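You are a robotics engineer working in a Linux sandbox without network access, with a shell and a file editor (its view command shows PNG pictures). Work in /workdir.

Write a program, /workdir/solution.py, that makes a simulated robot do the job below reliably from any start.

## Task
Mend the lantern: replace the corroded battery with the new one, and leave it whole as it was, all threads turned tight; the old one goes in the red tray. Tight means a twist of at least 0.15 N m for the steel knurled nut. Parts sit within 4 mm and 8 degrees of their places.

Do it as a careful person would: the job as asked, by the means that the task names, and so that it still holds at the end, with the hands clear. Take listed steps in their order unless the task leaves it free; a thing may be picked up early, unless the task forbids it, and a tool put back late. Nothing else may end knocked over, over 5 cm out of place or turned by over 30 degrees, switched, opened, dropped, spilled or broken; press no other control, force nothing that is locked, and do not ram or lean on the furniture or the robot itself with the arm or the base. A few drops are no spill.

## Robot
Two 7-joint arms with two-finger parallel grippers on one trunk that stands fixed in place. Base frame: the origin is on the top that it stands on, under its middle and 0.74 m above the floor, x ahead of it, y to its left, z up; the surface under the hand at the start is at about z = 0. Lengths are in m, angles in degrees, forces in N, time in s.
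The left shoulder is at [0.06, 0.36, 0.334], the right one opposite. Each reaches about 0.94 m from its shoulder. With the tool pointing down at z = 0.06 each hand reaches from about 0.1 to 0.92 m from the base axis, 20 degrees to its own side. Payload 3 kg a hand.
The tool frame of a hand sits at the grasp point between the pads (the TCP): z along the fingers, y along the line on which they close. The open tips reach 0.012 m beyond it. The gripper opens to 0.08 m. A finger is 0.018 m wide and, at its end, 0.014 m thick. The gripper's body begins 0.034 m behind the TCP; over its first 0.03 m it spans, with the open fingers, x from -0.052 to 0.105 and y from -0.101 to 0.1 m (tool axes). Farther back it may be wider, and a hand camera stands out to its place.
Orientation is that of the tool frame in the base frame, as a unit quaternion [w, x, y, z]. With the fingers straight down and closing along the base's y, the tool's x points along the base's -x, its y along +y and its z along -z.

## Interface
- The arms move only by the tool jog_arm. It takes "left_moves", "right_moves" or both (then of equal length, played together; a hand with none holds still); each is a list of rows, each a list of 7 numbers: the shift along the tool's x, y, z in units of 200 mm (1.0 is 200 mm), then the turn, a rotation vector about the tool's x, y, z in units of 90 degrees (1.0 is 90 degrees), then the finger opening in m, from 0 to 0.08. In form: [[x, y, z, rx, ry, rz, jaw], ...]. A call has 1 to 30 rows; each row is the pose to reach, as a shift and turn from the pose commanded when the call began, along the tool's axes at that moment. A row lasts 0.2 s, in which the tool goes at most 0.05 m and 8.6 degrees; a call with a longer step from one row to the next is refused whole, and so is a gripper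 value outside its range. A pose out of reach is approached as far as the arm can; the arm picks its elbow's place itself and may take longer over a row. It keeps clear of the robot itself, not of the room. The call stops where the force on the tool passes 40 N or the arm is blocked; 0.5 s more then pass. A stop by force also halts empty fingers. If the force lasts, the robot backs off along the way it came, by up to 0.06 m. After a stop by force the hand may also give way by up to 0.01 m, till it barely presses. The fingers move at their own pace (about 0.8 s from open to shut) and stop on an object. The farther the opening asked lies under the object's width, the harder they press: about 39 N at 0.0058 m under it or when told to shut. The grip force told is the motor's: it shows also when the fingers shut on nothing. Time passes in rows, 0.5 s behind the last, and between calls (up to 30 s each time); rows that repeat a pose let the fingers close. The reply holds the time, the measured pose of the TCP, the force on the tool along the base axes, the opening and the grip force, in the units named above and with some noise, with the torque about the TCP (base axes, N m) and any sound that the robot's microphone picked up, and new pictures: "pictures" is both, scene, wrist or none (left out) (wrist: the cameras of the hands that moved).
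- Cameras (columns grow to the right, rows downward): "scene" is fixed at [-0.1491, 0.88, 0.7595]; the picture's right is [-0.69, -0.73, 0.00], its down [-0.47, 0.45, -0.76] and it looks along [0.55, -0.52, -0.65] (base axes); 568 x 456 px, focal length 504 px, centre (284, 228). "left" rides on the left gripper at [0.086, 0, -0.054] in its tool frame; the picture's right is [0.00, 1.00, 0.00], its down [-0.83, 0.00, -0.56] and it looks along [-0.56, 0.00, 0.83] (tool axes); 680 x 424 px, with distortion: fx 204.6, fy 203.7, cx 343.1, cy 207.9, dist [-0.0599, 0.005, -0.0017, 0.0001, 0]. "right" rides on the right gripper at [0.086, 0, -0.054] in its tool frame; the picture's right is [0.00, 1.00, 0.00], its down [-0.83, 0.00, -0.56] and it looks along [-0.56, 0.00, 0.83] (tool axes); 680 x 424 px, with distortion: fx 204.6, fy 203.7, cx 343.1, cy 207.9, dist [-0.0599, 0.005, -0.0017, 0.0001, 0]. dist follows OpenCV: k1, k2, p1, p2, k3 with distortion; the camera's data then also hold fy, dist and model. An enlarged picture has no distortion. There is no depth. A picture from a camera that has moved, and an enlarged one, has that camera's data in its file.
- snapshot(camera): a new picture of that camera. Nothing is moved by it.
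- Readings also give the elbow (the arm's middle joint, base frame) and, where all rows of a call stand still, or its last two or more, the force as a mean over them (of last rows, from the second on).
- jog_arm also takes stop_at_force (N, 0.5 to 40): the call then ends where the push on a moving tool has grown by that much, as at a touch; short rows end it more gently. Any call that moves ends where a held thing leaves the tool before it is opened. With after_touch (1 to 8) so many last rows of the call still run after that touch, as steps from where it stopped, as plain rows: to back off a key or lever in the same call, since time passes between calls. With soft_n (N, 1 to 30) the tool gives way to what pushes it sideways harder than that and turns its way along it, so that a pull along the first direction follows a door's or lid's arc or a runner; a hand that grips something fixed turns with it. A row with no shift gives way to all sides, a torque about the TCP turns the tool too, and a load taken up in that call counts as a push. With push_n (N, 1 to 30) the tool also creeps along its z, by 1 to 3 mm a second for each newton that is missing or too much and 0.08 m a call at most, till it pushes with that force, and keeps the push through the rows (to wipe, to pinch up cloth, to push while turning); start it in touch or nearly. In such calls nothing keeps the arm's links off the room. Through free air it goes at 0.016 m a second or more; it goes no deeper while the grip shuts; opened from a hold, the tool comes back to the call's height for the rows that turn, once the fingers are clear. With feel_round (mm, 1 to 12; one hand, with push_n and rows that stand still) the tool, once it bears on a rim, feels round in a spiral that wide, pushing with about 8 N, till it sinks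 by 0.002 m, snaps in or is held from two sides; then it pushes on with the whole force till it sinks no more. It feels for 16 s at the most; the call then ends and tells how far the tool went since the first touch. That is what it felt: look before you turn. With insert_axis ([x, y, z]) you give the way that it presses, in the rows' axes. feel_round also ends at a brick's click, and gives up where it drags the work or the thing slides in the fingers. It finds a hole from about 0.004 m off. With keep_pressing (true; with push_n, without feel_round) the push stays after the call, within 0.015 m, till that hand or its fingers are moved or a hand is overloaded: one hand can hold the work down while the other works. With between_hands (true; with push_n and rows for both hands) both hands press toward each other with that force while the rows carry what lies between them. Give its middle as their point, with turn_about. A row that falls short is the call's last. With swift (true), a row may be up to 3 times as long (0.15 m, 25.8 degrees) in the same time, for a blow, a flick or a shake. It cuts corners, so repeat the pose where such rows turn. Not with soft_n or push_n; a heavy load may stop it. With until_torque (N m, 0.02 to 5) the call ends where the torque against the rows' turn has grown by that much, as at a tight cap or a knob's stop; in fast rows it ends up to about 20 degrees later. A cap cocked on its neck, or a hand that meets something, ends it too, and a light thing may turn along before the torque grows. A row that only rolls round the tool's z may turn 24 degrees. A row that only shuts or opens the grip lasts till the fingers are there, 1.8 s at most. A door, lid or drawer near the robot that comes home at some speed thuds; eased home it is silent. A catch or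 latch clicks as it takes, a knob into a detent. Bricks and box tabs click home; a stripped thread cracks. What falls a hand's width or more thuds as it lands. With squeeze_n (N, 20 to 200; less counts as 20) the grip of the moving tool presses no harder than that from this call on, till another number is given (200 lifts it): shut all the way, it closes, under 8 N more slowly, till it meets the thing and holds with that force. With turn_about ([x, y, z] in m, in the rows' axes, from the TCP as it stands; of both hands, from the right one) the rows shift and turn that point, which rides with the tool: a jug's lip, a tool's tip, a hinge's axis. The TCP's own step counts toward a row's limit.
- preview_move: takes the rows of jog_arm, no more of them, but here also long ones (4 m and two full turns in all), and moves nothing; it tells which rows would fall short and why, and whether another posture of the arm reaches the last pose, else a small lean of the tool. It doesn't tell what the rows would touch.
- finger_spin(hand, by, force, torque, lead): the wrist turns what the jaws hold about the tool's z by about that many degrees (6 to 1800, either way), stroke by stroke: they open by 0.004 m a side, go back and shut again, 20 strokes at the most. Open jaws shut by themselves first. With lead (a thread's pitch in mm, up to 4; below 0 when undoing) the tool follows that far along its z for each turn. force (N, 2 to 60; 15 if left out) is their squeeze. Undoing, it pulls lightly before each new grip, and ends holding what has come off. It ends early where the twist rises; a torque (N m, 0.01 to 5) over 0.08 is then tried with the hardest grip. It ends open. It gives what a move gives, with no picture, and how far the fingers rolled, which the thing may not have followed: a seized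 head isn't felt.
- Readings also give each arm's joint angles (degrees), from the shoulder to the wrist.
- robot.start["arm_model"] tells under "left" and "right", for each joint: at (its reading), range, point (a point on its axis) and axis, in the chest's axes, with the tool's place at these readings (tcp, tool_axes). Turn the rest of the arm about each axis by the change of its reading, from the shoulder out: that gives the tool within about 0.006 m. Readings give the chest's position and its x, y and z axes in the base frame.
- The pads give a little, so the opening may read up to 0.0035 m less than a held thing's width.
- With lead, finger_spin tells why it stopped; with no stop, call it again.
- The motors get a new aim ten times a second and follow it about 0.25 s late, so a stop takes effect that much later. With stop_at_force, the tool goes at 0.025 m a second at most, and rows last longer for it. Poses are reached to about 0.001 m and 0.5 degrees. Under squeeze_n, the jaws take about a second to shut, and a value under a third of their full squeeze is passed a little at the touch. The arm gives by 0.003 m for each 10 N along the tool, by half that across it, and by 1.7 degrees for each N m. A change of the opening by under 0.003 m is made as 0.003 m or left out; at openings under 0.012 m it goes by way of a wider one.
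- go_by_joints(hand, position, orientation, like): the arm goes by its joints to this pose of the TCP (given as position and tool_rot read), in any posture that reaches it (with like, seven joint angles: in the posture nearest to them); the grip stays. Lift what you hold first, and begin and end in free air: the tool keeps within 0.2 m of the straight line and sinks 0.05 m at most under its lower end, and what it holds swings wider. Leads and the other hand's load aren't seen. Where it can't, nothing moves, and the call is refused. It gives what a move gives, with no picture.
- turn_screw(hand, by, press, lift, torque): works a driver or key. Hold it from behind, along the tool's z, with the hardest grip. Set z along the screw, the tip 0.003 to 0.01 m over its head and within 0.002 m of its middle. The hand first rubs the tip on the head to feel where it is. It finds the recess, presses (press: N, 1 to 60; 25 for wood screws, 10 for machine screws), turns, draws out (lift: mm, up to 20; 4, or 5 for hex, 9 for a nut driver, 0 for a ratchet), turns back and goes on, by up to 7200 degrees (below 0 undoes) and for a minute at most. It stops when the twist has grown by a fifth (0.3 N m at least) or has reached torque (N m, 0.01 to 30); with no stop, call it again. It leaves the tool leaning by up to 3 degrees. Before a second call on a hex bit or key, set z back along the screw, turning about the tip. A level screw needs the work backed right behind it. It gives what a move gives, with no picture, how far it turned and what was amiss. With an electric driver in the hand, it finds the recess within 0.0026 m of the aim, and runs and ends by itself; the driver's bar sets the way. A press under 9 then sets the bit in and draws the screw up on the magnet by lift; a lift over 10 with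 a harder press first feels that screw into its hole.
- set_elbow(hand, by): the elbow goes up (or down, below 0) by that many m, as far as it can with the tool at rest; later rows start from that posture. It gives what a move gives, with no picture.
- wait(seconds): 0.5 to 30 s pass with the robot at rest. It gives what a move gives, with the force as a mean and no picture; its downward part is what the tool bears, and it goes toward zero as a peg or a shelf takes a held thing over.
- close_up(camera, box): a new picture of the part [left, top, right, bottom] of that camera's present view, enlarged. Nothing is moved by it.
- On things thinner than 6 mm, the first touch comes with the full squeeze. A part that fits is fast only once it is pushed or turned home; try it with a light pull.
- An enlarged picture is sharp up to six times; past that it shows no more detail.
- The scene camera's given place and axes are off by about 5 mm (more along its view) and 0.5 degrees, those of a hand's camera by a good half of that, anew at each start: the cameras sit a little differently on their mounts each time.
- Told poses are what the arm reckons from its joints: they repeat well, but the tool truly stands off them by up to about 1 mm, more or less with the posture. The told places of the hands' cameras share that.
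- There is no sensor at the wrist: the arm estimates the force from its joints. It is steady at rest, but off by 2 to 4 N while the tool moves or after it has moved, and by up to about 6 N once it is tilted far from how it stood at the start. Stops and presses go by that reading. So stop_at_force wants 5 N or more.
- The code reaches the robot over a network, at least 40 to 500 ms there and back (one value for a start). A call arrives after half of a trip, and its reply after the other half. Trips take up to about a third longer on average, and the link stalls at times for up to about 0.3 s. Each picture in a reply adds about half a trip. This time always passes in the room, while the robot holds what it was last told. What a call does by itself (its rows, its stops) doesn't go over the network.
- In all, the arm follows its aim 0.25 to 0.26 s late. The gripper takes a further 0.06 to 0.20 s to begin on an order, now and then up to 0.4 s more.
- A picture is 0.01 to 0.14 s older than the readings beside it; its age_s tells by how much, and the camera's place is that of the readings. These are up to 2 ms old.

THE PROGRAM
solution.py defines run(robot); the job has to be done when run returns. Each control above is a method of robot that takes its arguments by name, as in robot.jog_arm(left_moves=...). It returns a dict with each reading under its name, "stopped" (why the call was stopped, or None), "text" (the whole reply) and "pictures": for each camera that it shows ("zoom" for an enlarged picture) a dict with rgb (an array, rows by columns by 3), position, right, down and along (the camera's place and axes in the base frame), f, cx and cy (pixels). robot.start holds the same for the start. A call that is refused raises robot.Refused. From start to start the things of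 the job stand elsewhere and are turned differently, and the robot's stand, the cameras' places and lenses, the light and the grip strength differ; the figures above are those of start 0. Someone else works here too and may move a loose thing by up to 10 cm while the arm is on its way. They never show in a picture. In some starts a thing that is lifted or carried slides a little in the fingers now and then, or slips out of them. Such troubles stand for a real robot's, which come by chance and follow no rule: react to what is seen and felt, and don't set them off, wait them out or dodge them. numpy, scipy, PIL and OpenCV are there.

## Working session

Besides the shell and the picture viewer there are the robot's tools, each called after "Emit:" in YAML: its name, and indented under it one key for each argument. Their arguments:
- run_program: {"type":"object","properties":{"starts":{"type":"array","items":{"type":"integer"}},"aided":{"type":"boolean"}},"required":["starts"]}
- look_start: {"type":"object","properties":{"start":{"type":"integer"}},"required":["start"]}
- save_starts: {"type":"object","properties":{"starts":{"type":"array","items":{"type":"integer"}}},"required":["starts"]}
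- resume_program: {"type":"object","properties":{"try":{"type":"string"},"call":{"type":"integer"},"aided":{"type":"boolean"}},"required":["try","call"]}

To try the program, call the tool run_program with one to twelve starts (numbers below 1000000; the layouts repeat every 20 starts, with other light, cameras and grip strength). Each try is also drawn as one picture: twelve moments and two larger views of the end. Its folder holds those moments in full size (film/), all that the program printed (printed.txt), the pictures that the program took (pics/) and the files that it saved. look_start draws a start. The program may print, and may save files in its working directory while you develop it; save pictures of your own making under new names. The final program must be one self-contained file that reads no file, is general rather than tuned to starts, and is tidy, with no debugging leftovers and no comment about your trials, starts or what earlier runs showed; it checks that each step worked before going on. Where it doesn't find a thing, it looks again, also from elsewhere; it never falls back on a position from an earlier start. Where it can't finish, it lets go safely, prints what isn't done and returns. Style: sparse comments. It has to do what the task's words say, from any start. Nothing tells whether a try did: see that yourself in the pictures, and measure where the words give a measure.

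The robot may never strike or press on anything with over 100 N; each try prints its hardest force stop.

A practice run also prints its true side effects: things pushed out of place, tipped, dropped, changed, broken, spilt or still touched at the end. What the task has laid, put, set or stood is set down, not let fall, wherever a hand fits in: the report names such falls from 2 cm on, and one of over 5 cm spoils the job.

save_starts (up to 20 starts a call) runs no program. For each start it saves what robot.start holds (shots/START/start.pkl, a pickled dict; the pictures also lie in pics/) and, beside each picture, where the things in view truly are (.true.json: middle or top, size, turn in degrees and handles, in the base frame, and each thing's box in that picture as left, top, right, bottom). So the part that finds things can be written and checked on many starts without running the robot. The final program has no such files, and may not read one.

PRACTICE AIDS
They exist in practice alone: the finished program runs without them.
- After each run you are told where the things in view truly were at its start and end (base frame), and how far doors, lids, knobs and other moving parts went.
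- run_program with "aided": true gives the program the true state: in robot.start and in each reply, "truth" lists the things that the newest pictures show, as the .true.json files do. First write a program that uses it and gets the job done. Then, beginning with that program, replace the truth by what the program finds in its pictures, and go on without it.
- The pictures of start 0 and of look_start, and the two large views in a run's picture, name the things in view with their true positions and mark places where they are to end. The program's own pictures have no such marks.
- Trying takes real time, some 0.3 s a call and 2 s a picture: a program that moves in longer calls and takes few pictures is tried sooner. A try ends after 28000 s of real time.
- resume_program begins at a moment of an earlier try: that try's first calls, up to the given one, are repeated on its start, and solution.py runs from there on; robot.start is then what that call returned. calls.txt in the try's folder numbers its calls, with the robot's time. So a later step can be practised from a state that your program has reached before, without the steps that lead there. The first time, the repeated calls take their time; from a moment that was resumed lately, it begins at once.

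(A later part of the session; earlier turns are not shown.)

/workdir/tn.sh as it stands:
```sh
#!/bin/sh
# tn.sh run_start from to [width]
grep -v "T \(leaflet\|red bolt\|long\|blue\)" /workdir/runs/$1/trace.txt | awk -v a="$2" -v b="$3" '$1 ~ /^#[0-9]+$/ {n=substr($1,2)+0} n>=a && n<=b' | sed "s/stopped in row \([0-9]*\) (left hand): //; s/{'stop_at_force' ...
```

Emit:
run_program:
  starts: [120,121,122,123,124,125,126,127,128,129,130,131]
  aided: true

```text
start 120: the program ran to its end; ended at 1170 s after 515 calls; force stops 0; side effects: none; picture: runs/024_start120/film.png
truly, at the start (base frame, m): orange lantern middle [0.285, 0.407, 0.074], turned -96.0 degrees; new battery middle [0.262, 0.219, 0.053], turned -92.0 degrees; lantern hood middle [0.308, 0.405, 0.101], turned -96.0 degrees; lantern handle middle [0.308, 0.405, 0.147], turned -96.0 degrees; steel knurled nut middle [0.313, 0.447, 0.138], turned -96.0 degrees; steel knurled nut middle [0.304, 0.362, 0.138], turned -96.0 degrees; scrap tray top [0.312, 0.608, 0.004], turned -81.0 degrees; leaflet middle [0.546, 0.417, 0.133], turned -90.0 degrees; red tray middle [0.312, 0.608, 0.015], turned -81.0 degrees; red bolt carton middle [0.408, 0.284, 0.01], turned -98.0 degrees; leaflet middle [0.582, -0.12, 0.133], turned -90.0 degrees; long valve cover middle [0.398, 0.03, 0.007], turned -90.0 degrees; rubber valve cap middle [0.283, 0.048, 0.006], turned -90.0 degrees; refilled battery middle [0.298, -0.12, 0.058], turned -90.0 degrees; rubber valve cap middle [0.283, 0.094, 0.006], turned -90.0 degrees; rubber valve cap middle [0.283, 0.002, 0.006], turned -90.0 degrees
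truly, at the end (base frame, m): orange lantern middle [0.286, 0.408, 0.074], turned -96.0 degrees; lantern hood middle [0.308, 0.405, 0.101], turned -96.0 degrees; lantern handle middle [0.308, 0.405, 0.147], turned -96.0 degrees; steel knurled nut middle [0.313, 0.448, 0.138], turned 103.0 degrees; steel knurled nut middle [0.305, 0.363, 0.138], turned 66.0 degrees; corroded battery middle [0.309, 0.605, 0.057], turned -75.0 degrees; scrap tray top [0.312, 0.608, 0.004], turned -81.0 degrees; leaflet middle [0.547, 0.417, 0.133], turned -90.0 degrees; red bolt carton middle [0.408, 0.284, 0.01], turned -98.0 degrees; plate pack middle [0.371, -0.416, 0.06], turned -90.0 degrees; plate pack middle [0.371, -0.478, 0.06], turned -90.0 degrees; red tray middle [0.312, 0.608, 0.015], turned -81.0 degrees; plate pack middle [0.265, -0.416, 0.06], turned -90.0 degrees; plate pack middle [0.265, -0.478, 0.06], turned -90.0 degrees; drying board middle [0.318, -0.478, 0.01], turned -90.0 degrees; rubber valve cap middle [0.283, 0.094, 0.006], turned -90.0 degrees
truly, parts that move: flat brown box inner wall turns from 90 (shut) to 0 (open) degrees: 0 at the start, 0 to 0 on the way, 0 at the end; flat brown box right front ear turns from 90 (shut) to 0 (open) degrees: -0 at the start, -0 to -0 on the way, -0 at the end; flat brown box wall top turns from 90 (shut) to 0 (open) degrees: -0 at the start, -0 to -0 on the way, -0 at the end; flat brown box front wall turns from 90 (shut) to 0 (open) degrees: -0 at the start, -0 to -0 on the way, -0 at the end; flat brown box left front ear turns from 90 (shut) to 0 (open) degrees: -0 at the start, -0 to -0 on the way, -0 at the end; flat brown box right side turns from 90 (shut) to 0 (open) degrees: -0 at the start, -0 to -0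 on the way, -0 at the end
!! #289 the handle is not where it was
t=1170 calls=515

start 121: the program ran to its end; ended at 1177 s after 483 calls; force stops 0; side effects: none; picture: runs/024_start121/film.png
truly, at the start (base frame, m): orange lantern middle [0.231, 0.4, 0.074], turned -83.0 degrees; new battery middle [0.337, 0.326, 0.053], turned -90.0 degrees; lantern hood middle [0.254, 0.403, 0.101], turned -83.0 degrees; lantern handle middle [0.254, 0.403, 0.147], turned -83.0 degrees; steel knurled nut middle [0.249, 0.446, 0.138], turned -83.0 degrees; steel knurled nut middle [0.259, 0.36, 0.138], turned -83.0 degrees; scrap tray top [0.236, 0.641, 0.004], turned -67.0 degrees; leaflet middle [0.582, -0.12, 0.133], turned -90.0 degrees; leaflet middle [0.607, 0.409, 0.133], turned -94.0 degrees; long valve cover middle [0.398, 0.03, 0.007], turned -90.0 degrees; red bolt carton middle [0.408, 0.284, 0.01], turned -98.0 degrees; red tray middle [0.236, 0.641, 0.015], turned -67.0 degrees; refilled battery middle [0.298, -0.12, 0.058], turned -90.0 degrees; rubber valve cap middle [0.283, 0.048, 0.006], turned -90.0 degrees; rubber valve cap middle [0.283, 0.002, 0.006], turned -90.0 degrees; rubber valve cap middle [0.283, 0.094, 0.006], turned -90.0 degrees
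truly, at the end (base frame, m): orange lantern middle [0.231, 0.402, 0.074], turned -83.0 degrees; lantern hood middle [0.254, 0.405, 0.101], turned -83.0 degrees; lantern handle middle [0.254, 0.404, 0.147], turned -83.0 degrees; steel knurled nut middle [0.249, 0.447, 0.138], turned 102.0 degrees; steel knurled nut middle [0.26, 0.362, 0.138], turned 113.0 degrees; corroded battery middle [0.237, 0.639, 0.057], turned -60.0 degrees; scrap tray top [0.236, 0.641, 0.004], turned -67.0 degrees; red bolt carton middle [0.408, 0.284, 0.01], turned -98.0 degrees; plate pack middle [0.371, -0.416, 0.06], turned -90.0 degrees; plate pack middle [0.371, -0.478, 0.06], turned -90.0 degrees; plate pack middle [0.265, -0.416, 0.06], turned -90.0 degrees; plate pack middle [0.265, -0.478, 0.06], turned -90.0 degrees; leaflet middle [0.607, 0.409, 0.133], turned -94.0 degrees; red tray middle [0.236, 0.641, 0.015], turned -67.0 degrees; drying board middle [0.318, -0.478, 0.01], turned -90.0 degrees
truly, parts that move: flat brown box inner wall turns from 90 (shut) to 0 (open) degrees: 0 at the start, 0 to 0 on the way, 0 at the end; flat brown box right front ear turns from 90 (shut) to 0 (open) degrees: -0 at the start, -0 to -0 on the way, -0 at the end; flat brown box wall top turns from 90 (shut) to 0 (open) degrees: -0 at the start, -0 to -0 on the way, -0 at the end; flat brown box front wall turns from 90 (shut) to 0 (open) degrees: -0 at the start, -0 to -0 on the way, -0 at the end; flat brown box right side turns from 90 (shut) to 0 (open) degrees: -0 at the start, -0 to -0 on the way, -0 at the end; flat brown box left front ear turns from 90 (shut) to 0 (open) degrees: -0 at the start, -0 to -0 on the way, -0 at the end
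t=1177 calls=483

start 122: the program ran to its end; ended at 1084 s after 518 calls; force stops 0; side effects: none; picture: runs/024_start122/film.png
truly, at the start (base frame, m): orange lantern middle [0.247, 0.388, 0.074], turned -49.0 degrees; new battery middle [0.257, 0.217, 0.053], turned -125.0 degrees; lantern hood middle [0.264, 0.403, 0.101], turned -49.0 degrees; lantern handle middle [0.264, 0.403, 0.147], turned -49.0 degrees; steel knurled nut middle [0.236, 0.436, 0.138], turned -49.0 degrees; steel knurled nut middle [0.293, 0.371, 0.138], turned -49.0 degrees; scrap tray top [0.225, 0.575, 0.004], turned -121.0 degrees; leaflet middle [0.582, -0.12, 0.133], turned -90.0 degrees; leaflet middle [0.581, 0.401, 0.133], turned -100.0 degrees; long valve cover middle [0.398, 0.03, 0.007], turned -90.0 degrees; rubber valve cap middle [0.283, 0.094, 0.006], turned -90.0 degrees; rubber valve cap middle [0.283, 0.048, 0.006], turned -90.0 degrees; red bolt carton middle [0.408, 0.284, 0.01], turned -98.0 degrees; rubber valve cap middle [0.283, 0.002, 0.006], turned -90.0 degrees; refilled battery middle [0.298, -0.12, 0.058], turned -90.0 degrees; rubber valve cap middle [0.233, 0.094, 0.006], turned -90.0 degrees
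truly, at the end (base frame, m): orange lantern middle [0.246, 0.39, 0.074], turned -50.0 degrees; lantern hood middle [0.263, 0.405, 0.101], turned -51.0 degrees; lantern handle middle [0.264, 0.404, 0.147], turned -49.0 degrees; steel knurled nut middle [0.235, 0.438, 0.138], turned -116.0 degrees; steel knurled nut middle [0.291, 0.372, 0.138], turned 134.0 degrees; corroded battery middle [0.235, 0.59, 0.057], turned -61.0 degrees; scrap tray top [0.225, 0.575, 0.004], turned -121.0 degrees; red tray middle [0.225, 0.575, 0.015], turned -121.0 degrees; red bolt carton middle [0.408, 0.284, 0.01], turned -98.0 degrees; plate pack middle [0.371, -0.416, 0.06], turned -90.0 degrees; plate pack middle [0.371, -0.478, 0.06], turned -90.0 degrees; leaflet middle [0.581, 0.401, 0.133], turned -100.0 degrees; plate pack middle [0.265, -0.416, 0.06], turned -90.0 degrees; plate pack middle [0.265, -0.478, 0.06], turned -90.0 degrees; drying board middle [0.318, -0.478, 0.01], turned -90.0 degrees
truly, parts that move: flat brown box inner wall turns from 90 (shut) to 0 (open) degrees: 0 at the start, 0 to 0 on the way, 0 at the end; flat brown box right front ear turns from 90 (shut) to 0 (open) degrees: -0 at the start, -0 to -0 on the way, -0 at the end; flat brown box wall top turns from 90 (shut) to 0 (open) degrees: -0 at the start, -0 to -0 on the way, -0 at the end; flat brown box front wall turns from 90 (shut) to 0 (open) degrees: -0 at the start, -0 to -0 on the way, -0 at the end; flat brown box right side turns from 90 (shut) to 0 (open) degrees: -0 at the start, -0 to -0 on the way, -0 at the end
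t=1084 calls=518

start 123: the program ran to its end; ended at 1115 s after 507 calls; force stops 0; side effects: none; picture: runs/024_start123/film.png
truly, at the start (base frame, m): orange lantern middle [0.268, 0.379, 0.074], turned -82.0 degrees; new battery middle [0.321, 0.265, 0.053], turned -101.0 degrees; lantern hood middle [0.29, 0.383, 0.101], turned -82.0 degrees; lantern handle middle [0.29, 0.383, 0.147], turned -82.0 degrees; steel knurled nut middle [0.284, 0.425, 0.138], turned -82.0 degrees; steel knurled nut middle [0.296, 0.34, 0.138], turned -82.0 degrees; scrap tray top [0.208, 0.582, 0.004], turned -97.0 degrees; leaflet middle [0.55, 0.368, 0.133], turned -92.0 degrees; leaflet middle [0.582, -0.12, 0.133], turned -90.0 degrees; long valve cover middle [0.398, 0.03, 0.007], turned -90.0 degrees; red bolt carton middle [0.408, 0.284, 0.01], turned -98.0 degrees; red tray middle [0.208, 0.582, 0.015], turned -97.0 degrees; rubber valve cap middle [0.283, 0.094, 0.006], turned -90.0 degrees; rubber valve cap middle [0.283, 0.048, 0.006], turned -90.0 degrees; rubber valve cap middle [0.283, 0.002, 0.006], turned -90.0 degrees
truly, at the end (base frame, m): orange lantern middle [0.268, 0.38, 0.074], turned -82.0 degrees; lantern hood middle [0.29, 0.383, 0.101], turned -82.0 degrees; lantern handle middle [0.291, 0.383, 0.147], turned -82.0 degrees; steel knurled nut middle [0.285, 0.426, 0.138], turned 89.0 degrees; steel knurled nut middle [0.297, 0.341, 0.138], turned -79.0 degrees; corroded battery middle [0.222, 0.602, 0.057], turned -76.0 degrees; scrap tray top [0.208, 0.582, 0.004], turned -97.0 degrees; red bolt carton middle [0.408, 0.284, 0.01], turned -98.0 degrees; leaflet middle [0.568, 0.365, 0.133], turned -95.0 degrees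; plate pack middle [0.371, -0.416, 0.06], turned -90.0 degrees; plate pack middle [0.371, -0.478, 0.06], turned -90.0 degrees; plate pack middle [0.265, -0.416, 0.06], turned -90.0 degrees; plate pack middle [0.265, -0.478, 0.06], turned -90.0 degrees; red tray middle [0.208, 0.582, 0.015], turned -97.0 degrees; drying board middle [0.318, -0.478, 0.01], turned -90.0 degrees; rubber valve cap middle [0.283, 0.094, 0.006], turned -90.0 degrees
truly, parts that move: flat brown box inner wall turns from 90 (shut) to 0 (open) degrees: 0 at the start, 0 to 0 on the way, 0 at the end; flat brown box right front ear turns from 90 (shut) to 0 (open) degrees: -0 at the start, -0 to -0 on the way, -0 at the end; flat brown box wall top turns from 90 (shut) to 0 (open) degrees: -0 at the start, -0 to -0 on the way, -0 at the end; flat brown box right side turns from 90 (shut) to 0 (open) degrees: -0 at the start, -0 to -0 on the way, -0 at the end; flat brown box front wall turns from 90 (shut) to 0 (open) degrees: -0 at the start, -0 to -0 on the way, -0 at the end
!! #195 stopped in row 12 (left hand): the arm was blocked; the comm
t=1115 calls=507

start 124: the program ran to its end; ended at 1101 s after 474 calls; force stops 0; side effects: none; picture: runs/024_start124/film.png
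truly, at the start (base frame, m): orange lantern middle [0.288, 0.418, 0.074], turned -99.0 degrees; new battery middle [0.325, 0.298, 0.053], turned -60.0 degrees; lantern hood middle [0.311, 0.415, 0.101], turned -99.0 degrees; lantern handle middle [0.311, 0.415, 0.147], turned -99.0 degrees; steel knurled nut middle [0.317, 0.457, 0.138], turned -99.0 degrees; steel knurled nut middle [0.305, 0.372, 0.138], turned -99.0 degrees; scrap tray top [0.338, 0.589, 0.004], turned -122.0 degrees; leaflet middle [0.582, -0.12, 0.133], turned -90.0 degrees; long valve cover middle [0.398, 0.03, 0.007], turned -90.0 degrees; leaflet middle [0.613, 0.321, 0.133], turned -89.0 degrees; red tray middle [0.338, 0.589, 0.015], turned -122.0 degrees; refilled battery middle [0.298, -0.12, 0.058], turned -90.0 degrees; rubber valve cap middle [0.283, 0.048, 0.006], turned -90.0 degrees; rubber valve cap middle [0.283, 0.002, 0.006], turned -90.0 degrees; rubber valve cap middle [0.283, 0.094, 0.006], turned -90.0 degrees; red bolt carton middle [0.408, 0.284, 0.01], turned -98.0 degrees
truly, at the end (base frame, m): orange lantern middle [0.289, 0.42, 0.074], turned -98.0 degrees; lantern hood middle [0.311, 0.416, 0.101], turned -99.0 degrees; lantern handle middle [0.311, 0.416, 0.147], turned -98.0 degrees; steel knurled nut middle [0.318, 0.459, 0.138], turned 104.0 degrees; steel knurled nut middle [0.306, 0.374, 0.138], turned 46.0 degrees; corroded battery middle [0.338, 0.587, 0.057], turned -90.0 degrees; scrap tray top [0.338, 0.589, 0.004], turned -122.0 degrees; red bolt carton middle [0.408, 0.284, 0.01], turned -98.0 degrees; red tray middle [0.338, 0.589, 0.015], turned -122.0 degrees; plate pack middle [0.371, -0.416, 0.06], turned -90.0 degrees; leaflet middle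 [0.613, 0.321, 0.133], turned -89.0 degrees; plate pack middle [0.371, -0.478, 0.06], turned -90.0 degrees; plate pack middle [0.265, -0.416, 0.06], turned -90.0 degrees; plate pack middle [0.265, -0.478, 0.06], turned -90.0 degrees; drying board middle [0.318, -0.478, 0.01], turned -90.0 degrees
truly, parts that move: flat brown box inner wall turns from 90 (shut) to 0 (open) degrees: 0 at the start, 0 to 0 on the way, 0 at the end; flat brown box right front ear turns from 90 (shut) to 0 (open) degrees: -0 at the start, -0 to -0 on the way, -0 at the end; flat brown box wall top turns from 90 (shut) to 0 (open) degrees: -0 at the start, -0 to -0 on the way, -0 at the end; flat brown box right side turns from 90 (shut) to 0 (open) degrees: -0 at the start, -0 to -0 on the way, -0 at the end; flat brown box front wall turns from 90 (shut) to 0 (open) degrees: -0 at the start, -0 to -0 on the way, -0 at the end
t=1101 calls=474

start 125: the program ran to its end; ended at 1040 s after 481 calls; force stops 0; side effects: none; picture: runs/024_start125/film.png
truly, at the start (base frame, m): orange lantern middle [0.239, 0.36, 0.074], turned -106.0 degrees; new battery middle [0.212, 0.243, 0.053], turned -85.0 degrees; lantern hood middle [0.261, 0.354, 0.101], turned -106.0 degrees; lantern handle middle [0.261, 0.354, 0.147], turned -106.0 degrees; steel knurled nut middle [0.273, 0.396, 0.138], turned -106.0 degrees; steel knurled nut middle [0.25, 0.313, 0.138], turned -106.0 degrees; scrap tray top [0.203, 0.635, 0.004], turned -86.0 degrees; leaflet middle [0.576, 0.425, 0.133], turned -81.0 degrees; leaflet middle [0.582, -0.12, 0.133], turned -90.0 degrees; red bolt carton middle [0.408, 0.284, 0.01], turned -98.0 degrees; long valve cover middle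 [0.398, 0.03, 0.007], turned -90.0 degrees; red tray middle [0.203, 0.635, 0.015], turned -86.0 degrees
truly, at the end (base frame, m): orange lantern middle [0.241, 0.361, 0.074], turned -105.0 degrees; lantern hood middle [0.263, 0.355, 0.101], turned -106.0 degrees; lantern handle middle [0.263, 0.354, 0.147], turned -106.0 degrees; steel knurled nut middle [0.275, 0.397, 0.138], turned 32.0 degrees; steel knurled nut middle [0.252, 0.314, 0.138], turned -62.0 degrees; corroded battery middle [0.202, 0.647, 0.057], turned -74.0 degrees; scrap tray top [0.203, 0.635, 0.004], turned -86.0 degrees; red bolt carton middle [0.408, 0.284, 0.01], turned -98.0 degrees; plate pack middle [0.371, -0.416, 0.06], turned -90.0 degrees; plate pack middle [0.371, -0.478, 0.06], turned -90.0 degrees; leaflet middle [0.576, 0.425, 0.133], turned -81.0 degrees; plate pack middle [0.265, -0.416, 0.06], turned -90.0 degrees; plate pack middle [0.265, -0.478, 0.06], turned -90.0 degrees; rubber valve cap middle [0.283, 0.094, 0.006], turned -90.0 degrees; rubber valve cap middle [0.233, 0.094, 0.006], turned -90.0 degrees; drying board middle [0.318, -0.478, 0.01], turned -90.0 degrees
truly, parts that move: flat brown box inner wall turns from 90 (shut) to 0 (open) degrees: 0 at the start, 0 to 0 on the way, 0 at the end; flat brown box right front ear turns from 90 (shut) to 0 (open) degrees: -0 at the start, -0 to -0 on the way, -0 at the end; flat brown box wall top turns from 90 (shut) to 0 (open) degrees: -0 at the start, -0 to -0 on the way, -0 at the end; flat brown box front wall turns from 90 (shut) to 0 (open) degrees: -0 at the start, -0 to -0 on the way, -0 at the end; flat brown box right side turns from 90 (shut) to 0 (open) degrees: -0 at the start, -0 to -0 on the way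, -0 at the end
t=1040 calls=481

start 126: the program ran to its end; ended at 1201 s after 471 calls; force stops 1, the hardest at 49 N; side effects: none; picture: runs/024_start126/film.png
truly, at the start (base frame, m): orange lantern middle [0.271, 0.425, 0.074], turned -78.0 degrees; new battery middle [0.308, 0.284, 0.053], turned -105.0 degrees; lantern hood middle [0.294, 0.43, 0.101], turned -78.0 degrees; lantern handle middle [0.294, 0.43, 0.147], turned -78.0 degrees; steel knurled nut middle [0.284, 0.472, 0.138], turned -78.0 degrees; steel knurled nut middle [0.303, 0.388, 0.138], turned -78.0 degrees; scrap tray top [0.227, 0.601, 0.004], turned -122.0 degrees; leaflet middle [0.582, -0.12, 0.133], turned -90.0 degrees; long valve cover middle [0.398, 0.03, 0.007], turned -90.0 degrees; leaflet middle [0.584, 0.364, 0.133], turned -80.0 degrees; red bolt carton middle [0.408, 0.284, 0.01], turned -98.0 degrees; rubber valve cap middle [0.283, 0.094, 0.006], turned -90.0 degrees; rubber valve cap middle [0.283, 0.048, 0.006], turned -90.0 degrees; rubber valve cap middle [0.283, 0.002, 0.006], turned -90.0 degrees
truly, at the end (base frame, m): orange lantern middle [0.272, 0.426, 0.074], turned -77.0 degrees; lantern hood middle [0.294, 0.431, 0.101], turned -77.0 degrees; lantern handle middle [0.294, 0.431, 0.147], turned -77.0 degrees; steel knurled nut middle [0.284, 0.473, 0.138], turned 105.0 degrees; steel knurled nut middle [0.304, 0.389, 0.138], turned 108.0 degrees; corroded battery middle [0.238, 0.615, 0.057], turned -76.0 degrees; scrap tray top [0.227, 0.601, 0.004], turned -122.0 degrees; leaflet middle [0.585, 0.365, 0.133], turned -80.0 degrees; red bolt carton middle [0.408, 0.284, 0.01], turned -98.0 degrees; plate pack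 middle [0.371, -0.416, 0.06], turned -90.0 degrees; red tray middle [0.227, 0.601, 0.015], turned -122.0 degrees; plate pack middle [0.371, -0.478, 0.06], turned -90.0 degrees; plate pack middle [0.265, -0.416, 0.06], turned -90.0 degrees; plate pack middle [0.265, -0.478, 0.06], turned -90.0 degrees; drying board middle [0.318, -0.478, 0.01], turned -90.0 degrees
truly, parts that move: flat brown box inner wall turns from 90 (shut) to 0 (open) degrees: 0 at the start, 0 to 0 on the way, 0 at the end; flat brown box right front ear turns from 90 (shut) to 0 (open) degrees: -0 at the start, -0 to -0 on the way, -0 at the end; flat brown box wall top turns from 90 (shut) to 0 (open) degrees: -0 at the start, -0 to -0 on the way, -0 at the end; flat brown box front wall turns from 90 (shut) to 0 (open) degrees: -0 at the start, -0 to -0 on the way, -0 at the end; flat brown box right side turns from 90 (shut) to 0 (open) degrees: -0 at the start, -0 to -0 on the way, -0 at the end; flat brown box left front ear turns from 90 (shut) to 0 (open) degrees: -0 at the start, -0 to -0 on the way, -0 at the end
!! #193 stopped in row 29 (left hand): the force on the tool passed 
!! #195 stopped in row 2 (left hand): the arm was blocked (forearm o
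!! #196 stopped in row 3 (left hand): the arm was blocked (forearm o
t=1200 calls=471

start 127: the program ran to its end; ended at 1234 s after 513 calls; force stops 0; side effects: none; picture: runs/024_start127/film.png
truly, at the start (base frame, m): orange lantern middle [0.265, 0.409, 0.074], turned -105.0 degrees; new battery middle [0.215, 0.207, 0.053], turned -133.0 degrees; lantern hood middle [0.287, 0.403, 0.101], turned -105.0 degrees; lantern handle middle [0.287, 0.403, 0.147], turned -105.0 degrees; steel knurled nut middle [0.298, 0.445, 0.138], turned -105.0 degrees; steel knurled nut middle [0.277, 0.362, 0.138], turned -105.0 degrees; scrap tray top [0.333, 0.61, 0.004], turned -111.0 degrees; leaflet middle [0.604, 0.444, 0.133], turned -83.0 degrees; leaflet middle [0.582, -0.12, 0.133], turned -90.0 degrees; red tray middle [0.333, 0.61, 0.015], turned -111.0 degrees; red bolt carton middle [0.408, 0.284, 0.01], turned -98.0 degrees; long valve cover middle [0.398, 0.03, 0.007], turned -90.0 degrees; refilled battery middle [0.298, -0.12, 0.058], turned -90.0 degrees; rubber valve cap middle [0.283, 0.048, 0.006], turned -90.0 degrees; rubber valve cap middle [0.283, 0.002, 0.006], turned -90.0 degrees; rubber valve cap middle [0.283, 0.094, 0.006], turned -90.0 degrees
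truly, at the end (base frame, m): orange lantern middle [0.264, 0.409, 0.074], turned -104.0 degrees; lantern hood middle [0.287, 0.404, 0.101], turned -104.0 degrees; lantern handle middle [0.287, 0.404, 0.147], turned -104.0 degrees; steel knurled nut middle [0.297, 0.446, 0.138], turned 111.0 degrees; steel knurled nut middle [0.276, 0.362, 0.138], turned -96.0 degrees; corroded battery middle [0.334, 0.609, 0.057], turned -90.0 degrees; scrap tray top [0.333, 0.61, 0.004], turned -111.0 degrees; red bolt carton middle [0.408, 0.284, 0.01], turned -98.0 degrees; plate pack middle [0.371, -0.416, 0.06], turned -90.0 degrees; plate pack middle [0.371, -0.478, 0.06], turned -90.0 degrees; leaflet middle [0.604, 0.444, 0.133], turned -83.0 degrees; plate pack middle [0.265, -0.416, 0.06], turned -90.0 degrees; red tray middle [0.333, 0.61, 0.015], turned -111.0 degrees; plate pack middle [0.265, -0.478, 0.06], turned -90.0 degrees; drying board middle [0.318, -0.478, 0.01], turned -90.0 degrees; rubber valve cap middle [0.283, 0.094, 0.006], turned -90.0 degrees
truly, parts that move: flat brown box inner wall turns from 90 (shut) to 0 (open) degrees: 0 at the start, 0 to 0 on the way, 0 at the end; flat brown box right front ear turns from 90 (shut) to 0 (open) degrees: -0 at the start, -0 to -0 on the way, -0 at the end; flat brown box wall top turns from 90 (shut) to 0 (open) degrees: -0 at the start, -0 to -0 on the way, -0 at the end; flat brown box front wall turns from 90 (shut) to 0 (open) degrees: -0 at the start, -0 to -0 on the way, -0 at the end; flat brown box left front ear turns from 90 (shut) to 0 (open) degrees: -0 at the start, -0 to -0 on the way, -0 at the end; flat brown box right side turns from 90 (shut) to 0 (open) degrees: -0 at the start, -0 to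 -0 on the way, -0 at the end
t=1234 calls=513

start 128: the program ran to its end; ended at 1690 s after 725 calls; force stops 1, the hardest at 40 N; side effects: none; picture: runs/024_start128/film.png
truly, at the start (base frame, m): orange lantern middle [0.296, 0.421, 0.074], turned -79.0 degrees; new battery middle [0.202, 0.277, 0.053], turned -124.0 degrees; lantern hood middle [0.319, 0.425, 0.101], turned -79.0 degrees; lantern handle middle [0.319, 0.425, 0.147], turned -79.0 degrees; steel knurled nut middle [0.311, 0.468, 0.138], turned -79.0 degrees; steel knurled nut middle [0.327, 0.383, 0.138], turned -79.0 degrees; leaflet middle [0.608, 0.339, 0.133], turned -84.0 degrees; leaflet middle [0.582, -0.12, 0.133], turned -90.0 degrees; long valve cover middle [0.398, 0.03, 0.007], turned -90.0 degrees; red tray middle [0.208, 0.607, 0.015], turned -90.0 degrees; red bolt carton middle [0.408, 0.284, 0.01], turned -98.0 degrees; rubber valve cap middle [0.283, 0.094, 0.006], turned -90.0 degrees; rubber valve cap middle [0.283, 0.048, 0.006], turned -90.0 degrees; rubber valve cap middle [0.283, 0.002, 0.006], turned -90.0 degrees; refilled battery middle [0.298, -0.12, 0.058], turned -90.0 degrees
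truly, at the end (base frame, m): orange lantern middle [0.297, 0.42, 0.074], turned -79.0 degrees; lantern hood middle [0.32, 0.425, 0.101], turned -79.0 degrees; lantern handle middle [0.319, 0.425, 0.147], turned -79.0 degrees; steel knurled nut middle [0.311, 0.467, 0.138], turned 7.0 degrees; steel knurled nut middle [0.328, 0.383, 0.138], turned 160.0 degrees; corroded battery middle [0.229, 0.626, 0.057], turned -75.0 degrees; scrap tray top [0.208, 0.607, 0.004], turned -90.0 degrees; red bolt carton middle [0.408, 0.284, 0.01], turned -98.0 degrees; plate pack middle [0.371, -0.416, 0.06], turned -90.0 degrees; leaflet middle [0.623, 0.346, 0.133], turned -87.0 degrees; plate pack middle [0.371, -0.478, 0.06], turned -90.0 degrees; plate pack middle [0.265, -0.416, 0.06], turned -90.0 degrees; plate pack middle [0.265, -0.478, 0.06], turned -90.0 degrees; red tray middle [0.208, 0.607, 0.015], turned -90.0 degrees; drying board middle [0.318, -0.478, 0.01], turned -90.0 degrees
truly, parts that move: flat brown box inner wall turns from 90 (shut) to 0 (open) degrees: 0 at the start, 0 to 0 on the way, 0 at the end; flat brown box right front ear turns from 90 (shut) to 0 (open) degrees: -0 at the start, -0 to -0 on the way, -0 at the end; flat brown box wall top turns from 90 (shut) to 0 (open) degrees: -0 at the start, -0 to -0 on the way, -0 at the end; flat brown box front wall turns from 90 (shut) to 0 (open) degrees: -0 at the start, -0 to -0 on the way, -0 at the end; flat brown box right side turns from 90 (shut) to 0 (open) degrees: -0 at the start, -0 to -0 on the way, -0 at the end
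!! #165 stopped in row 8 (left hand): the held thing left the tool; 
!! #185 the handle is not where it was
!! #204 stopped in row 17 (left hand): the force on the tool passed 
!! #211 the handle is not where it was
!! #231 the handle is not where it was
!! #251 the handle is not where it was
!! #272 the handle is not where it was
!! #292 the handle is not where it was
!! #313 the handle is not where it was
!! #472 no grip on the handle
!! #478 the handle is not where it was
!! #603 the nut is not where it was
t=1690 calls=725

start 129: the program ran to its end; ended at 1075 s after 472 calls; force stops 0; side effects: none; picture: runs/024_start129/film.png
truly, at the start (base frame, m): orange lantern middle [0.265, 0.378, 0.074], turned -107.0 degrees; new battery middle [0.175, 0.246, 0.053], turned -67.0 degrees; lantern hood middle [0.287, 0.371, 0.101], turned -107.0 degrees; lantern handle middle [0.287, 0.371, 0.147], turned -107.0 degrees; steel knurled nut middle [0.3, 0.412, 0.138], turned -107.0 degrees; steel knurled nut middle [0.275, 0.33, 0.138], turned -107.0 degrees; scrap tray top [0.207, 0.583, 0.004], turned -84.0 degrees; leaflet middle [0.582, -0.12, 0.133], turned -90.0 degrees; leaflet middle [0.606, 0.428, 0.133], turned -93.0 degrees; long valve cover middle [0.398, 0.03, 0.007], turned -90.0 degrees; red bolt carton middle [0.408, 0.284, 0.01], turned -98.0 degrees; red tray middle [0.207, 0.583, 0.015], turned -84.0 degrees
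truly, at the end (base frame, m): orange lantern middle [0.266, 0.38, 0.074], turned -107.0 degrees; lantern hood middle [0.287, 0.373, 0.101], turned -107.0 degrees; lantern handle middle [0.287, 0.373, 0.147], turned -107.0 degrees; steel knurled nut middle [0.3, 0.415, 0.138], turned 49.0 degrees; steel knurled nut middle [0.275, 0.332, 0.138], turned -87.0 degrees; corroded battery middle [0.215, 0.6, 0.057], turned -102.0 degrees; scrap tray top [0.207, 0.583, 0.004], turned -84.0 degrees; red bolt carton middle [0.408, 0.284, 0.01], turned -98.0 degrees; plate pack middle [0.371, -0.416, 0.06], turned -90.0 degrees; plate pack middle [0.371, -0.478, 0.06], turned -90.0 degrees; leaflet middle [0.606, 0.428, 0.133], turned -93.0 degrees; plate pack middle [0.265, -0.416, 0.06], turned -90.0 degrees; plate pack middle [0.265, -0.478, 0.06], turned -90.0 degrees; red tray middle [0.207, 0.583, 0.015], turned -84.0 degrees; drying board middle [0.318, -0.478, 0.01], turned -90.0 degrees; rubber valve cap middle [0.283, 0.094, 0.006], turned -90.0 degrees
truly, parts that move: flat brown box inner wall turns from 90 (shut) to 0 (open) degrees: 0 at the start, 0 to 0 on the way, 0 at the end; flat brown box right front ear turns from 90 (shut) to 0 (open) degrees: -0 at the start, -0 to -0 on the way, -0 at the end; flat brown box wall top turns from 90 (shut) to 0 (open) degrees: -0 at the start, -0 to -0 on the way, -0 at the end; flat brown box front wall turns from 90 (shut) to 0 (open) degrees: -0 at the start, -0 to -0 on the way, -0 at the end
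t=1075 calls=472

start 130: the program ran to its end; ended at 1253 s after 582 calls; force stops 0; side effects: none; picture: runs/024_start130/film.png
truly, at the start (base frame, m): orange lantern middle [0.261, 0.389, 0.074], turned -69.0 degrees; new battery middle [0.297, 0.268, 0.053], turned -93.0 degrees; lantern hood middle [0.282, 0.397, 0.101], turned -69.0 degrees; lantern handle middle [0.282, 0.397, 0.147], turned -69.0 degrees; steel knurled nut middle [0.267, 0.438, 0.138], turned -69.0 degrees; steel knurled nut middle [0.297, 0.357, 0.138], turned -69.0 degrees; scrap tray top [0.275, 0.571, 0.004], turned -110.0 degrees; leaflet middle [0.582, -0.12, 0.133], turned -90.0 degrees; long valve cover middle [0.398, 0.03, 0.007], turned -90.0 degrees; leaflet middle [0.59, 0.384, 0.133], turned -83.0 degrees; red bolt carton middle [0.408, 0.284, 0.01], turned -98.0 degrees; rubber valve cap middle [0.283, 0.094, 0.006], turned -90.0 degrees; red tray middle [0.275, 0.571, 0.015], turned -110.0 degrees; rubber valve cap middle [0.283, 0.048, 0.006], turned -90.0 degrees; rubber valve cap middle [0.283, 0.002, 0.006], turned -90.0 degrees; refilled battery middle [0.298, -0.12, 0.058], turned -90.0 degrees
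truly, at the end (base frame, m): orange lantern middle [0.264, 0.39, 0.074], turned -68.0 degrees; lantern hood middle [0.285, 0.398, 0.101], turned -69.0 degrees; lantern handle middle [0.285, 0.398, 0.147], turned -69.0 degrees; steel knurled nut middle [0.269, 0.438, 0.138], turned 110.0 degrees; steel knurled nut middle [0.301, 0.358, 0.138], turned 89.0 degrees; corroded battery middle [0.29, 0.575, 0.057], turned -75.0 degrees; scrap tray top [0.275, 0.571, 0.004], turned -110.0 degrees; red bolt carton middle [0.408, 0.284, 0.01], turned -98.0 degrees; red tray middle [0.275, 0.571, 0.015], turned -110.0 degrees; leaflet middle [0.59, 0.384, 0.133], turned -83.0 degrees; plate pack middle [0.371, -0.416, 0.06], turned -90.0 degrees; plate pack middle [0.371, -0.478, 0.06], turned -90.0 degrees; plate pack middle [0.265, -0.416, 0.06], turned -90.0 degrees; plate pack middle [0.265, -0.478, 0.06], turned -90.0 degrees; drying board middle [0.318, -0.478, 0.01], turned -90.0 degrees; rubber valve cap middle [0.283, 0.094, 0.006], turned -90.0 degrees
truly, parts that move: flat brown box inner wall turns from 90 (shut) to 0 (open) degrees: 0 at the start, 0 to 0 on the way, 0 at the end; flat brown box right front ear turns from 90 (shut) to 0 (open) degrees: -0 at the start, -0 to -0 on the way, -0 at the end; flat brown box wall top turns from 90 (shut) to 0 (open) degrees: -0 at the start, -0 to -0 on the way, -0 at the end; flat brown box front wall turns from 90 (shut) to 0 (open) degrees: -0 at the start, -0 to -0 on the way, -0 at the end; flat brown box right side turns from 90 (shut) to 0 (open) degrees: -0 at the start, -0 to -0 on the way, -0 at the end; flat brown box left front ear turns from 90 (shut) to 0 (open) degrees: -0 at the start, -0 to -0 on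 the way, -0 at the end
!! #479 the nut does not go home
t=1253 calls=582

start 131: the program ran to its end; ended at 1211 s after 521 calls; force stops 0; side effects: none; picture: runs/024_start131/film.png
truly, at the start (base frame, m): orange lantern middle [0.287, 0.368, 0.074], turned -81.0 degrees; new battery middle [0.252, 0.224, 0.053], turned -111.0 degrees; lantern hood middle [0.309, 0.372, 0.101], turned -81.0 degrees; lantern handle middle [0.309, 0.372, 0.147], turned -81.0 degrees; steel knurled nut middle [0.303, 0.415, 0.138], turned -81.0 degrees; steel knurled nut middle [0.316, 0.33, 0.138], turned -81.0 degrees; scrap tray top [0.324, 0.636, 0.004], turned -121.0 degrees; leaflet middle [0.582, -0.12, 0.133], turned -90.0 degrees; leaflet middle [0.586, 0.407, 0.133], turned -96.0 degrees; long valve cover middle [0.398, 0.03, 0.007], turned -90.0 degrees; red bolt carton middle [0.408, 0.284, 0.01], turned -98.0 degrees; refilled battery middle [0.298, -0.12, 0.058], turned -90.0 degrees; rubber valve cap middle [0.283, 0.002, 0.006], turned -90.0 degrees; rubber valve cap middle [0.283, 0.048, 0.006], turned -90.0 degrees
truly, at the end (base frame, m): orange lantern middle [0.287, 0.37, 0.074], turned -80.0 degrees; lantern hood middle [0.31, 0.373, 0.101], turned -82.0 degrees; lantern handle middle [0.31, 0.374, 0.147], turned -81.0 degrees; steel knurled nut middle [0.302, 0.417, 0.138], turned 28.0 degrees; steel knurled nut middle [0.317, 0.332, 0.138], turned -47.0 degrees; corroded battery middle [0.325, 0.635, 0.057], turned -75.0 degrees; scrap tray top [0.324, 0.636, 0.004], turned -121.0 degrees; red bolt carton middle [0.408, 0.284, 0.01], turned -98.0 degrees; leaflet middle [0.586, 0.407, 0.133], turned -96.0 degrees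; plate pack middle [0.371, -0.416, 0.06], turned -90.0 degrees; plate pack middle [0.371, -0.478, 0.06], turned -90.0 degrees; plate pack middle [0.265, -0.416, 0.06], turned -90.0 degrees; plate pack middle [0.265, -0.478, 0.06], turned -90.0 degrees; red tray middle [0.324, 0.636, 0.015], turned -121.0 degrees; drying board middle [0.318, -0.478, 0.01], turned -90.0 degrees; rubber valve cap middle [0.283, 0.094, 0.006], turned -90.0 degrees
truly, parts that move: flat brown box inner wall turns from 90 (shut) to 0 (open) degrees: 0 at the start, 0 to 0 on the way, 0 at the end; flat brown box right front ear turns from 90 (shut) to 0 (open) degrees: -0 at the start, -0 to -0 on the way, -0 at the end; flat brown box wall top turns from 90 (shut) to 0 (open) degrees: -0 at the start, -0 to -0 on the way, -0 at the end; flat brown box front wall turns from 90 (shut) to 0 (open) degrees: -0 at the start, -0 to -0 on the way, -0 at the end; flat brown box left front ear turns from 90 (shut) to 0 (open) degrees: -0 at the start, -0 to -0 on the way, -0 at the end; flat brown box left side turns from 90 (shut) to 0 (open) degrees: -0 at the start, -0 to -0 on the way, -0 at the end
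!! #310 no grip on the nut
!! #316 the nut is not where it was
t=1211 calls=521
```

```bash
cd /workdir && for s in 120 121 122 123 124 125 126 127 128 129 130 131; do echo -n "$s: "; grep -E "^(#|  #|      T leaflet)" runs/024_start$s/trace.txt | awk '/^  #/{n=$1} /T leaflet/{ if (match($0,/\(0\.[56][0-9]*, 0\.[34][0-9]*/)) {v=substr($0,RSTART,RLENGTH); if (v!=p) printf "%s%s ", n, v; p=v}}'; echo; done; ./tn.sh 024_start123 190 197 150; ./tn.sh 024_start126 190 198 210
```

```text
120: #3(0.546, 0.417 #348(0.547, 0.417 
121: #3(0.607, 0.409 
122: #3(0.581, 0.401 
123: #3(0.55, 0.368 #204(0.568, 0.365 
124: #5(0.613, 0.321 
125: #3(0.576, 0.425 
126: #3(0.584, 0.364 #202(0.585, 0.365 
127: #3(0.604, 0.444 
128: #5(0.608, 0.339 #378(0.623, 0.346 
129: #3(0.606, 0.428 
130: #3(0.59, 0.384 
131: #3(0.586, 0.407 
  #190 t453 jog2  [0.3746, 0.4279, 0.1196] yaw -71.6 tilt 0.1 f [-0.2, -0.3, -2.5] w 0.0194  
  #191 t456 jog10  [0.3743, 0.4278, 0.1763] yaw -71.6 tilt 0.1 f [0.9, 0.7, -3.2] w 0.0194  
  #192 snapshot 
      T contact bridge (0.374, 0.429, 0.168, -71.0, 0)
PARK t456
    parking [0.6149 0.6949 0.    ] rest 0 tip 0 lean 0 effort 0.21 1.7s
SET_DOWN t456
  #193 t464 jog27  [0.6145, 0.6952, 0.269] yaw 120.0 tilt 0.2 f [1.1, 0.9, -2.2] w 0.0194  
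  #194 t473 jog6 sf15 [0.614, 0.6954, 0.0541] yaw 119.7 tilt 0.3 f [1.0, 0.1, -3.4] w 0.0194  the left forearm leant on something, up to 8 N
  #195 t476 jog18 sf6 [0.6143, 0.6947, 0.0299] yaw 119.7 tilt 0.1 f [0.6, 1.7, -2.2] w 0.0194 STOP the arm was blocked; the comm the left forearm lean
!! Trouble the arm was blocked; the commanded pose is now the measured one
RECOVER t476
FREE_HAND t476
PARK t476
    parking [0.3749 0.7099 0.    ] rest 0 tip 0 lean 0 effort 0.31 0.5s
SET_DOWN t476
  #196 t481 jog15  [0.3753, 0.7101, 0.3195] yaw 119.7 tilt 0.3 f [1.3, 1.0, -3.3] w 0.0194  stops so far: 1
  #197 t493 jog7 sf15 [0.3751, 0.7098, 0.0544] yaw 120.3 tilt 0.1 f [-0.8, 0.1, -2.5] w 0.0194  stops so far: 1
  #190 t519 jog2  [0.3652, 0.4518, 0.1199] yaw -73.9 tilt 0.3 f [3.0, -0.8, 1.9] w 0.0195  
  #191 t522 jog10  [0.3652, 0.4522, 0.1768] yaw -73.9 tilt 0.3 f [1.7, -1.6, 0.4] w 0.0195  
  #192 snapshot 
      T contact bridge (0.365, 0.453, 0.168, -74.0, 0)
      T corroded battery (0.365, 0.452, 0.058, -73.0, 0)
PARK t522
    parking [0.6599 0.7101 0.    ] rest 0 tip 0 lean 0 effort 0.16 1.8s
SET_DOWN t522
  #193 t532 jog29  [0.6522, 0.7, 0.3006] yaw 114.1 tilt 0.3 f [1.9, -0.6, -0.1] w 0.0192 STOP the force on the tool passed  stops so far: 1, the hardest at 49 N
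!! Trouble the force on the tool passed its limit at 49 N (the readings are from after the stop); the commanded pose is now the measured one
RECOVER t532
FREE_HAND t532
PARK t532
    parking [0.6149 0.6951 0.    ] rest 0 tip 0 lean 0 effort 0.31 0.5s
SET_DOWN t532
  #194 t534 jog5  [0.6142, 0.6954, 0.1554] yaw 120.0 tilt 0.2 f [1.1, -1.6, 2.3] w 0.0192  stops so far: 1, the hardest at 49 N
  #195 t538 jog3 sf15 [0.6194, 0.6973, 0.107] yaw 120.0 tilt 1.0 f [1.5, -1.5, 0.2] w 0.0192 STOP the arm was blocked (forearm o the left forearm leant on something, up to 44 N | hardest press of base, trunk or
!! Trouble the arm was blocked (forearm on something outside); the commanded pose is now the measured one
RECOVER t538
FREE_HAND t538
PARK t538
    parking [0.6149 0.6951 0.    ] rest 0 tip 0 lean 0 effort 0.31 0.5s
SET_DOWN t538
  #196 t540 jog4  [0.6253, 0.6985, 0.108] yaw 116.2 tilt 1.8 f [1.2, -1.4, 0.1] w 0.0192 STOP the arm was blocked (forearm o the left forearm leant on something, up to 40 N | hardest press of base, trunk or arm
!! Trouble the arm was blocked (forearm on something outside); the commanded pose is now the measured one
RECOVER t540
FREE_HAND t540
PARK t540
    parking [0.3749 0.5751 0.    ] rest 0 tip 0 lean 0 effort 0.46 0.5s
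SET_DOWN t540
  #197 t547 jog27  [0.3742, 0.5746, 0.2593] yaw -59.6 tilt 0.3 f [2.0, -0.1, 0.8] w 0.0192  the left forearm leant on something, up to 9 N | hardest press of base, trunk or arm so far: 43 N | stops so far: 3, t
  #198 t556 jog6 sf15 [0.3739, 0.5752, 0.0547] yaw -60.1 tilt 0.3 f [1.7, -0.8, 0.1] w 0.0192  hardest press of base, trunk or arm so far: 43 N | stops so far: 3, the hardest at 49 N
```

```bash
cd /workdir && grep -h "leant\|brush\|touch" runs/024_start*/trace.txt | grep -v "force on the tool changed" | grep -o "#[0-9]* t[0-9]* [a-z0-9]* [^f]*\|the left [a-z]* leant[^|]*" | paste - - | cut -c1-150 | head -20; ./tn.sh 024_start120 340 348 130 | grep -v "T "; ./tn.sh 024_start128 370 378 130| grep -v "T "
```

```text
#194 t473 jog6 {'stop_at_	the left forearm leant on something, up to 8 N
#195 t476 jog18 {'stop_at_	the left forearm leant on something, up to 12 N 
#195 t538 jog3 {'stop_at_	the left forearm leant on something, up to 44 N 
#196 t540 jog4  [0.6253, 0.6985, 0.108] yaw 116.2 tilt 1.8 	the left forearm leant on something, up to 40 N 
#197 t547 jog27  [0.3742, 0.5746, 0.2593] yaw -59.6 tilt 0.3 	the left forearm leant on something, up to 9 N 
  #340 t809 jog4  [0.3696, 0.422, 0.2232] yaw 19.5 tilt 0.3 f [0.8, -0.4, 0.0] w 0.0281  
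  #341 close_up [169, 69, 514, 284]
    fit LIDDED fit_lantern [ 0.3696  0.4216 -0.    ] yaw -70.6 tilt 0.0 moved [-0.5 -0.4  0. ] -0.1 share 0.64 
    fit HANDLE see [0.3694 0.4212 0.125 ] yaw -70.2 tilt 0.0 moved [-0.2 -0.4  0. ] 0.3 share 0.89 
PICK_UP nut t809
    grip 0 [ 0.  0. 16.] w 0.0215 lean 0 effort 0.11 togo 0.0 0.4s
  #342 t813 jog10  [0.4341, 0.71, 0.2263] yaw 89.6 tilt 0.7 f [0.0, -0.5, -0.6] w 0.0281  
  #343 t820 jog4 sf15 [0.4338, 0.7102, 0.0759] yaw 89.4 tilt 0.0 f [0.4, 0.3, -0.3] w 0.0281  
  #344 close_up [271, 172, 407, 257]
  #345 t821 jog1  [0.4346, 0.7104, 0.0612] yaw 89.4 tilt 0.2 f [0.0, 0.2, 0.3] w 0.0281  
  #346 t824 jog12 sf7 [0.4345, 0.7107, 0.0158] yaw 89.4 tilt 0.2 f [0.0, 0.6, -1.0] w 0.0281  
  #347 t825 jog2  [0.4344, 0.7108, 0.0155] yaw 89.8 tilt 0.2 f [0.0, 0.7, -0.4] w 0.0209  
  #348 close_up [270, 240, 406, 324]
  #370 t947 jog2  [0.3713, 0.426, 0.1196] yaw -78.3 tilt 0.5 f [-0.1, 0.1, -0.4] w 0.0194  stops so far: 1, the hardest at 40 N
  #371 t950 jog10  [0.3713, 0.4263, 0.1773] yaw -78.3 tilt 0.5 f [0.1, -0.4, -2.4] w 0.0194  stops so far: 1, the hardest at 40 N
  #372 snapshot 
PARK t950
    parking [0.5249 0.6349 0.    ] rest 0 tip 0 lean 0 effort 0.00 1.7s
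SET_DOWN t950
  #373 t954 jog9  [0.5249, 0.635, 0.21] yaw -59.7 tilt 0.3 f [-0.4, -1.2, -1.7] w 0.0194  stops so far: 1, the hardest at 40 N
  #374 t961 jog4 sf15 [0.5248, 0.6351, 0.0546] yaw -59.7 tilt 0.0 f [1.5, -0.6, -1.3] w 0.0194  stops so far: 1, the hardest at 40
  #375 t965 jog18 sf6 [0.5246, 0.6357, 0.015] yaw -59.7 tilt 0.1 f [0.7, 0.0, 1.2] w 0.0194 STOP touch the left forearm leant on s
  #376 t967 jog2  [0.5246, 0.6356, 0.015] yaw -59.7 tilt 0.1 f [0.7, -0.4, 0.3] w 0.0316  stops so far: 1, the hardest at 40 N
  #377 t968 jog4  [0.5246, 0.6351, 0.0748] yaw -59.7 tilt 0.1 f [1.2, -1.0, -1.5] w 0.0316  stops so far: 1, the hardest at 40 N
  #378 close_up [215, 120, 468, 278]
    fit BRIDGE see [0.5245 0.6352 0.    ] yaw -60.1 tilt 0.0 moved [-0.4  0.3  0. ] -0.1 share 0.99 
DISCARD corroded battery t968
TAKE_OFF corroded battery t968
```

```bash
cd /workdir && ./tn.sh 024_start128 163 235 190 | grep -E "^(!!|LIFT|DRAG|FIND|EXAMINE|SEE|    grip|    parking|    cands|    fit|      T lantern h|      T orange)|STOP" | cut -c1-175
```

```text
      T lantern handle (0.371, 0.425, 0.184, -78.0, 0)
    parking [0.3599 0.6499 0.    ] rest 0 tip 0 lean 0 effort 0.00 1.1s
  #165 t389 jog8  [0.3697, 0.6213, 0.2133] yaw -25.0 tilt 0.3 f [1.0, -1.1, -0.2] w 0.0 STOP the held thing left the tool;  heard: thud
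!! Trouble the held thing left the tool; the commanded pose is now the measured one
FIND handle t392
      T lantern handle (0.367, 0.562, 0.022, -101.0, 0)
    cands handle half 0.13 2.5s [0.65 0.84 r0 [367 562  22]] [0.23 0.41 r1 [368 560  21]] [0.23 0.43 r4 [374 561  22]] [0.22 0.39 r0 [376 558  22]]
EXAMINE handle t404
    cands handle half 0.025 5.7s [0.69 0.89 r0 [367 562  22]] [0.15 0.27 r0 [375 555  22]] [0.14 0.25 r1 [368 560  21]] [0.12 0.22 r1 [372 562  21]]
    grip none
DRAG handle t423
  #184 t440 jog18 sf9 [0.3689, 0.5612, 0.0578] yaw -90.0 tilt 10.1 f [-0.3, -0.4, -0.2] w 0.0 STOP touch 
!! Trouble the handle is not where it was
FIND handle t449
    cands handle half 0.13 3.4s [0.68 0.87 r0 [367 562  22]] [0.25 0.45 r1 [368 560  21]] [0.22 0.39 r0 [376 556  22]] [0.20 0.36 r1 [376 569  21]]
EXAMINE handle t460
    cands handle half 0.025 5.6s [0.65 0.84 r0 [367 562  22]] [0.16 0.28 r0 [374 555  22]] [0.15 0.27 r1 [368 561  21]] [0.13 0.23 r1 [372 562  21]]
    grip none
DRAG handle t480
  #204 t498 jog18 sf9 [0.3704, 0.5618, 0.0577] yaw -120.0 tilt 9.9 f [0.0, 0.2, -0.7] w 0.0032 STOP the force on the tool passed  stops so far: 1, the hardest at 40 N
!! Trouble the force on the tool passed its limit at 40 N (the readings are from after the stop); the commanded pose is now the measured one
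    grip none
DRAG handle t502
  #210 t510 jog18 sf9 [0.3681, 0.5618, 0.0575] yaw -60.1 tilt 9.9 f [0.7, -0.4, 0.4] w 0.0 STOP touch stops so far: 1, the hardest at 40 N
!! Trouble the handle is not where it was
FIND handle t518
      T lantern handle (0.367, 0.564, 0.022, -101.0, 0)
    cands handle half 0.13 3.8s [0.69 0.86 r0 [367 564  22]] [0.22 0.38 r0 [376 558  22]] [0.21 0.37 r1 [375 569  21]] [0.20 0.38 r1 [369 552  21]]
EXAMINE handle t530
    cands handle half 0.025 5.7s [0.69 0.89 r0 [367 564  22]] [0.15 0.27 r1 [368 563  21]] [0.14 0.26 r0 [375 558  22]] [0.13 0.24 r1 [372 564  21]]
    grip none
DRAG handle t550
  #230 t565 jog18 sf9 [0.3732, 0.5658, 0.0586] yaw 45.1 tilt 20.0 f [0.1, 0.5, 0.6] w 0.0 STOP touch stops so far: 1, the hardest at 40 N
!! Trouble the handle is not where it was
FIND handle t574
```

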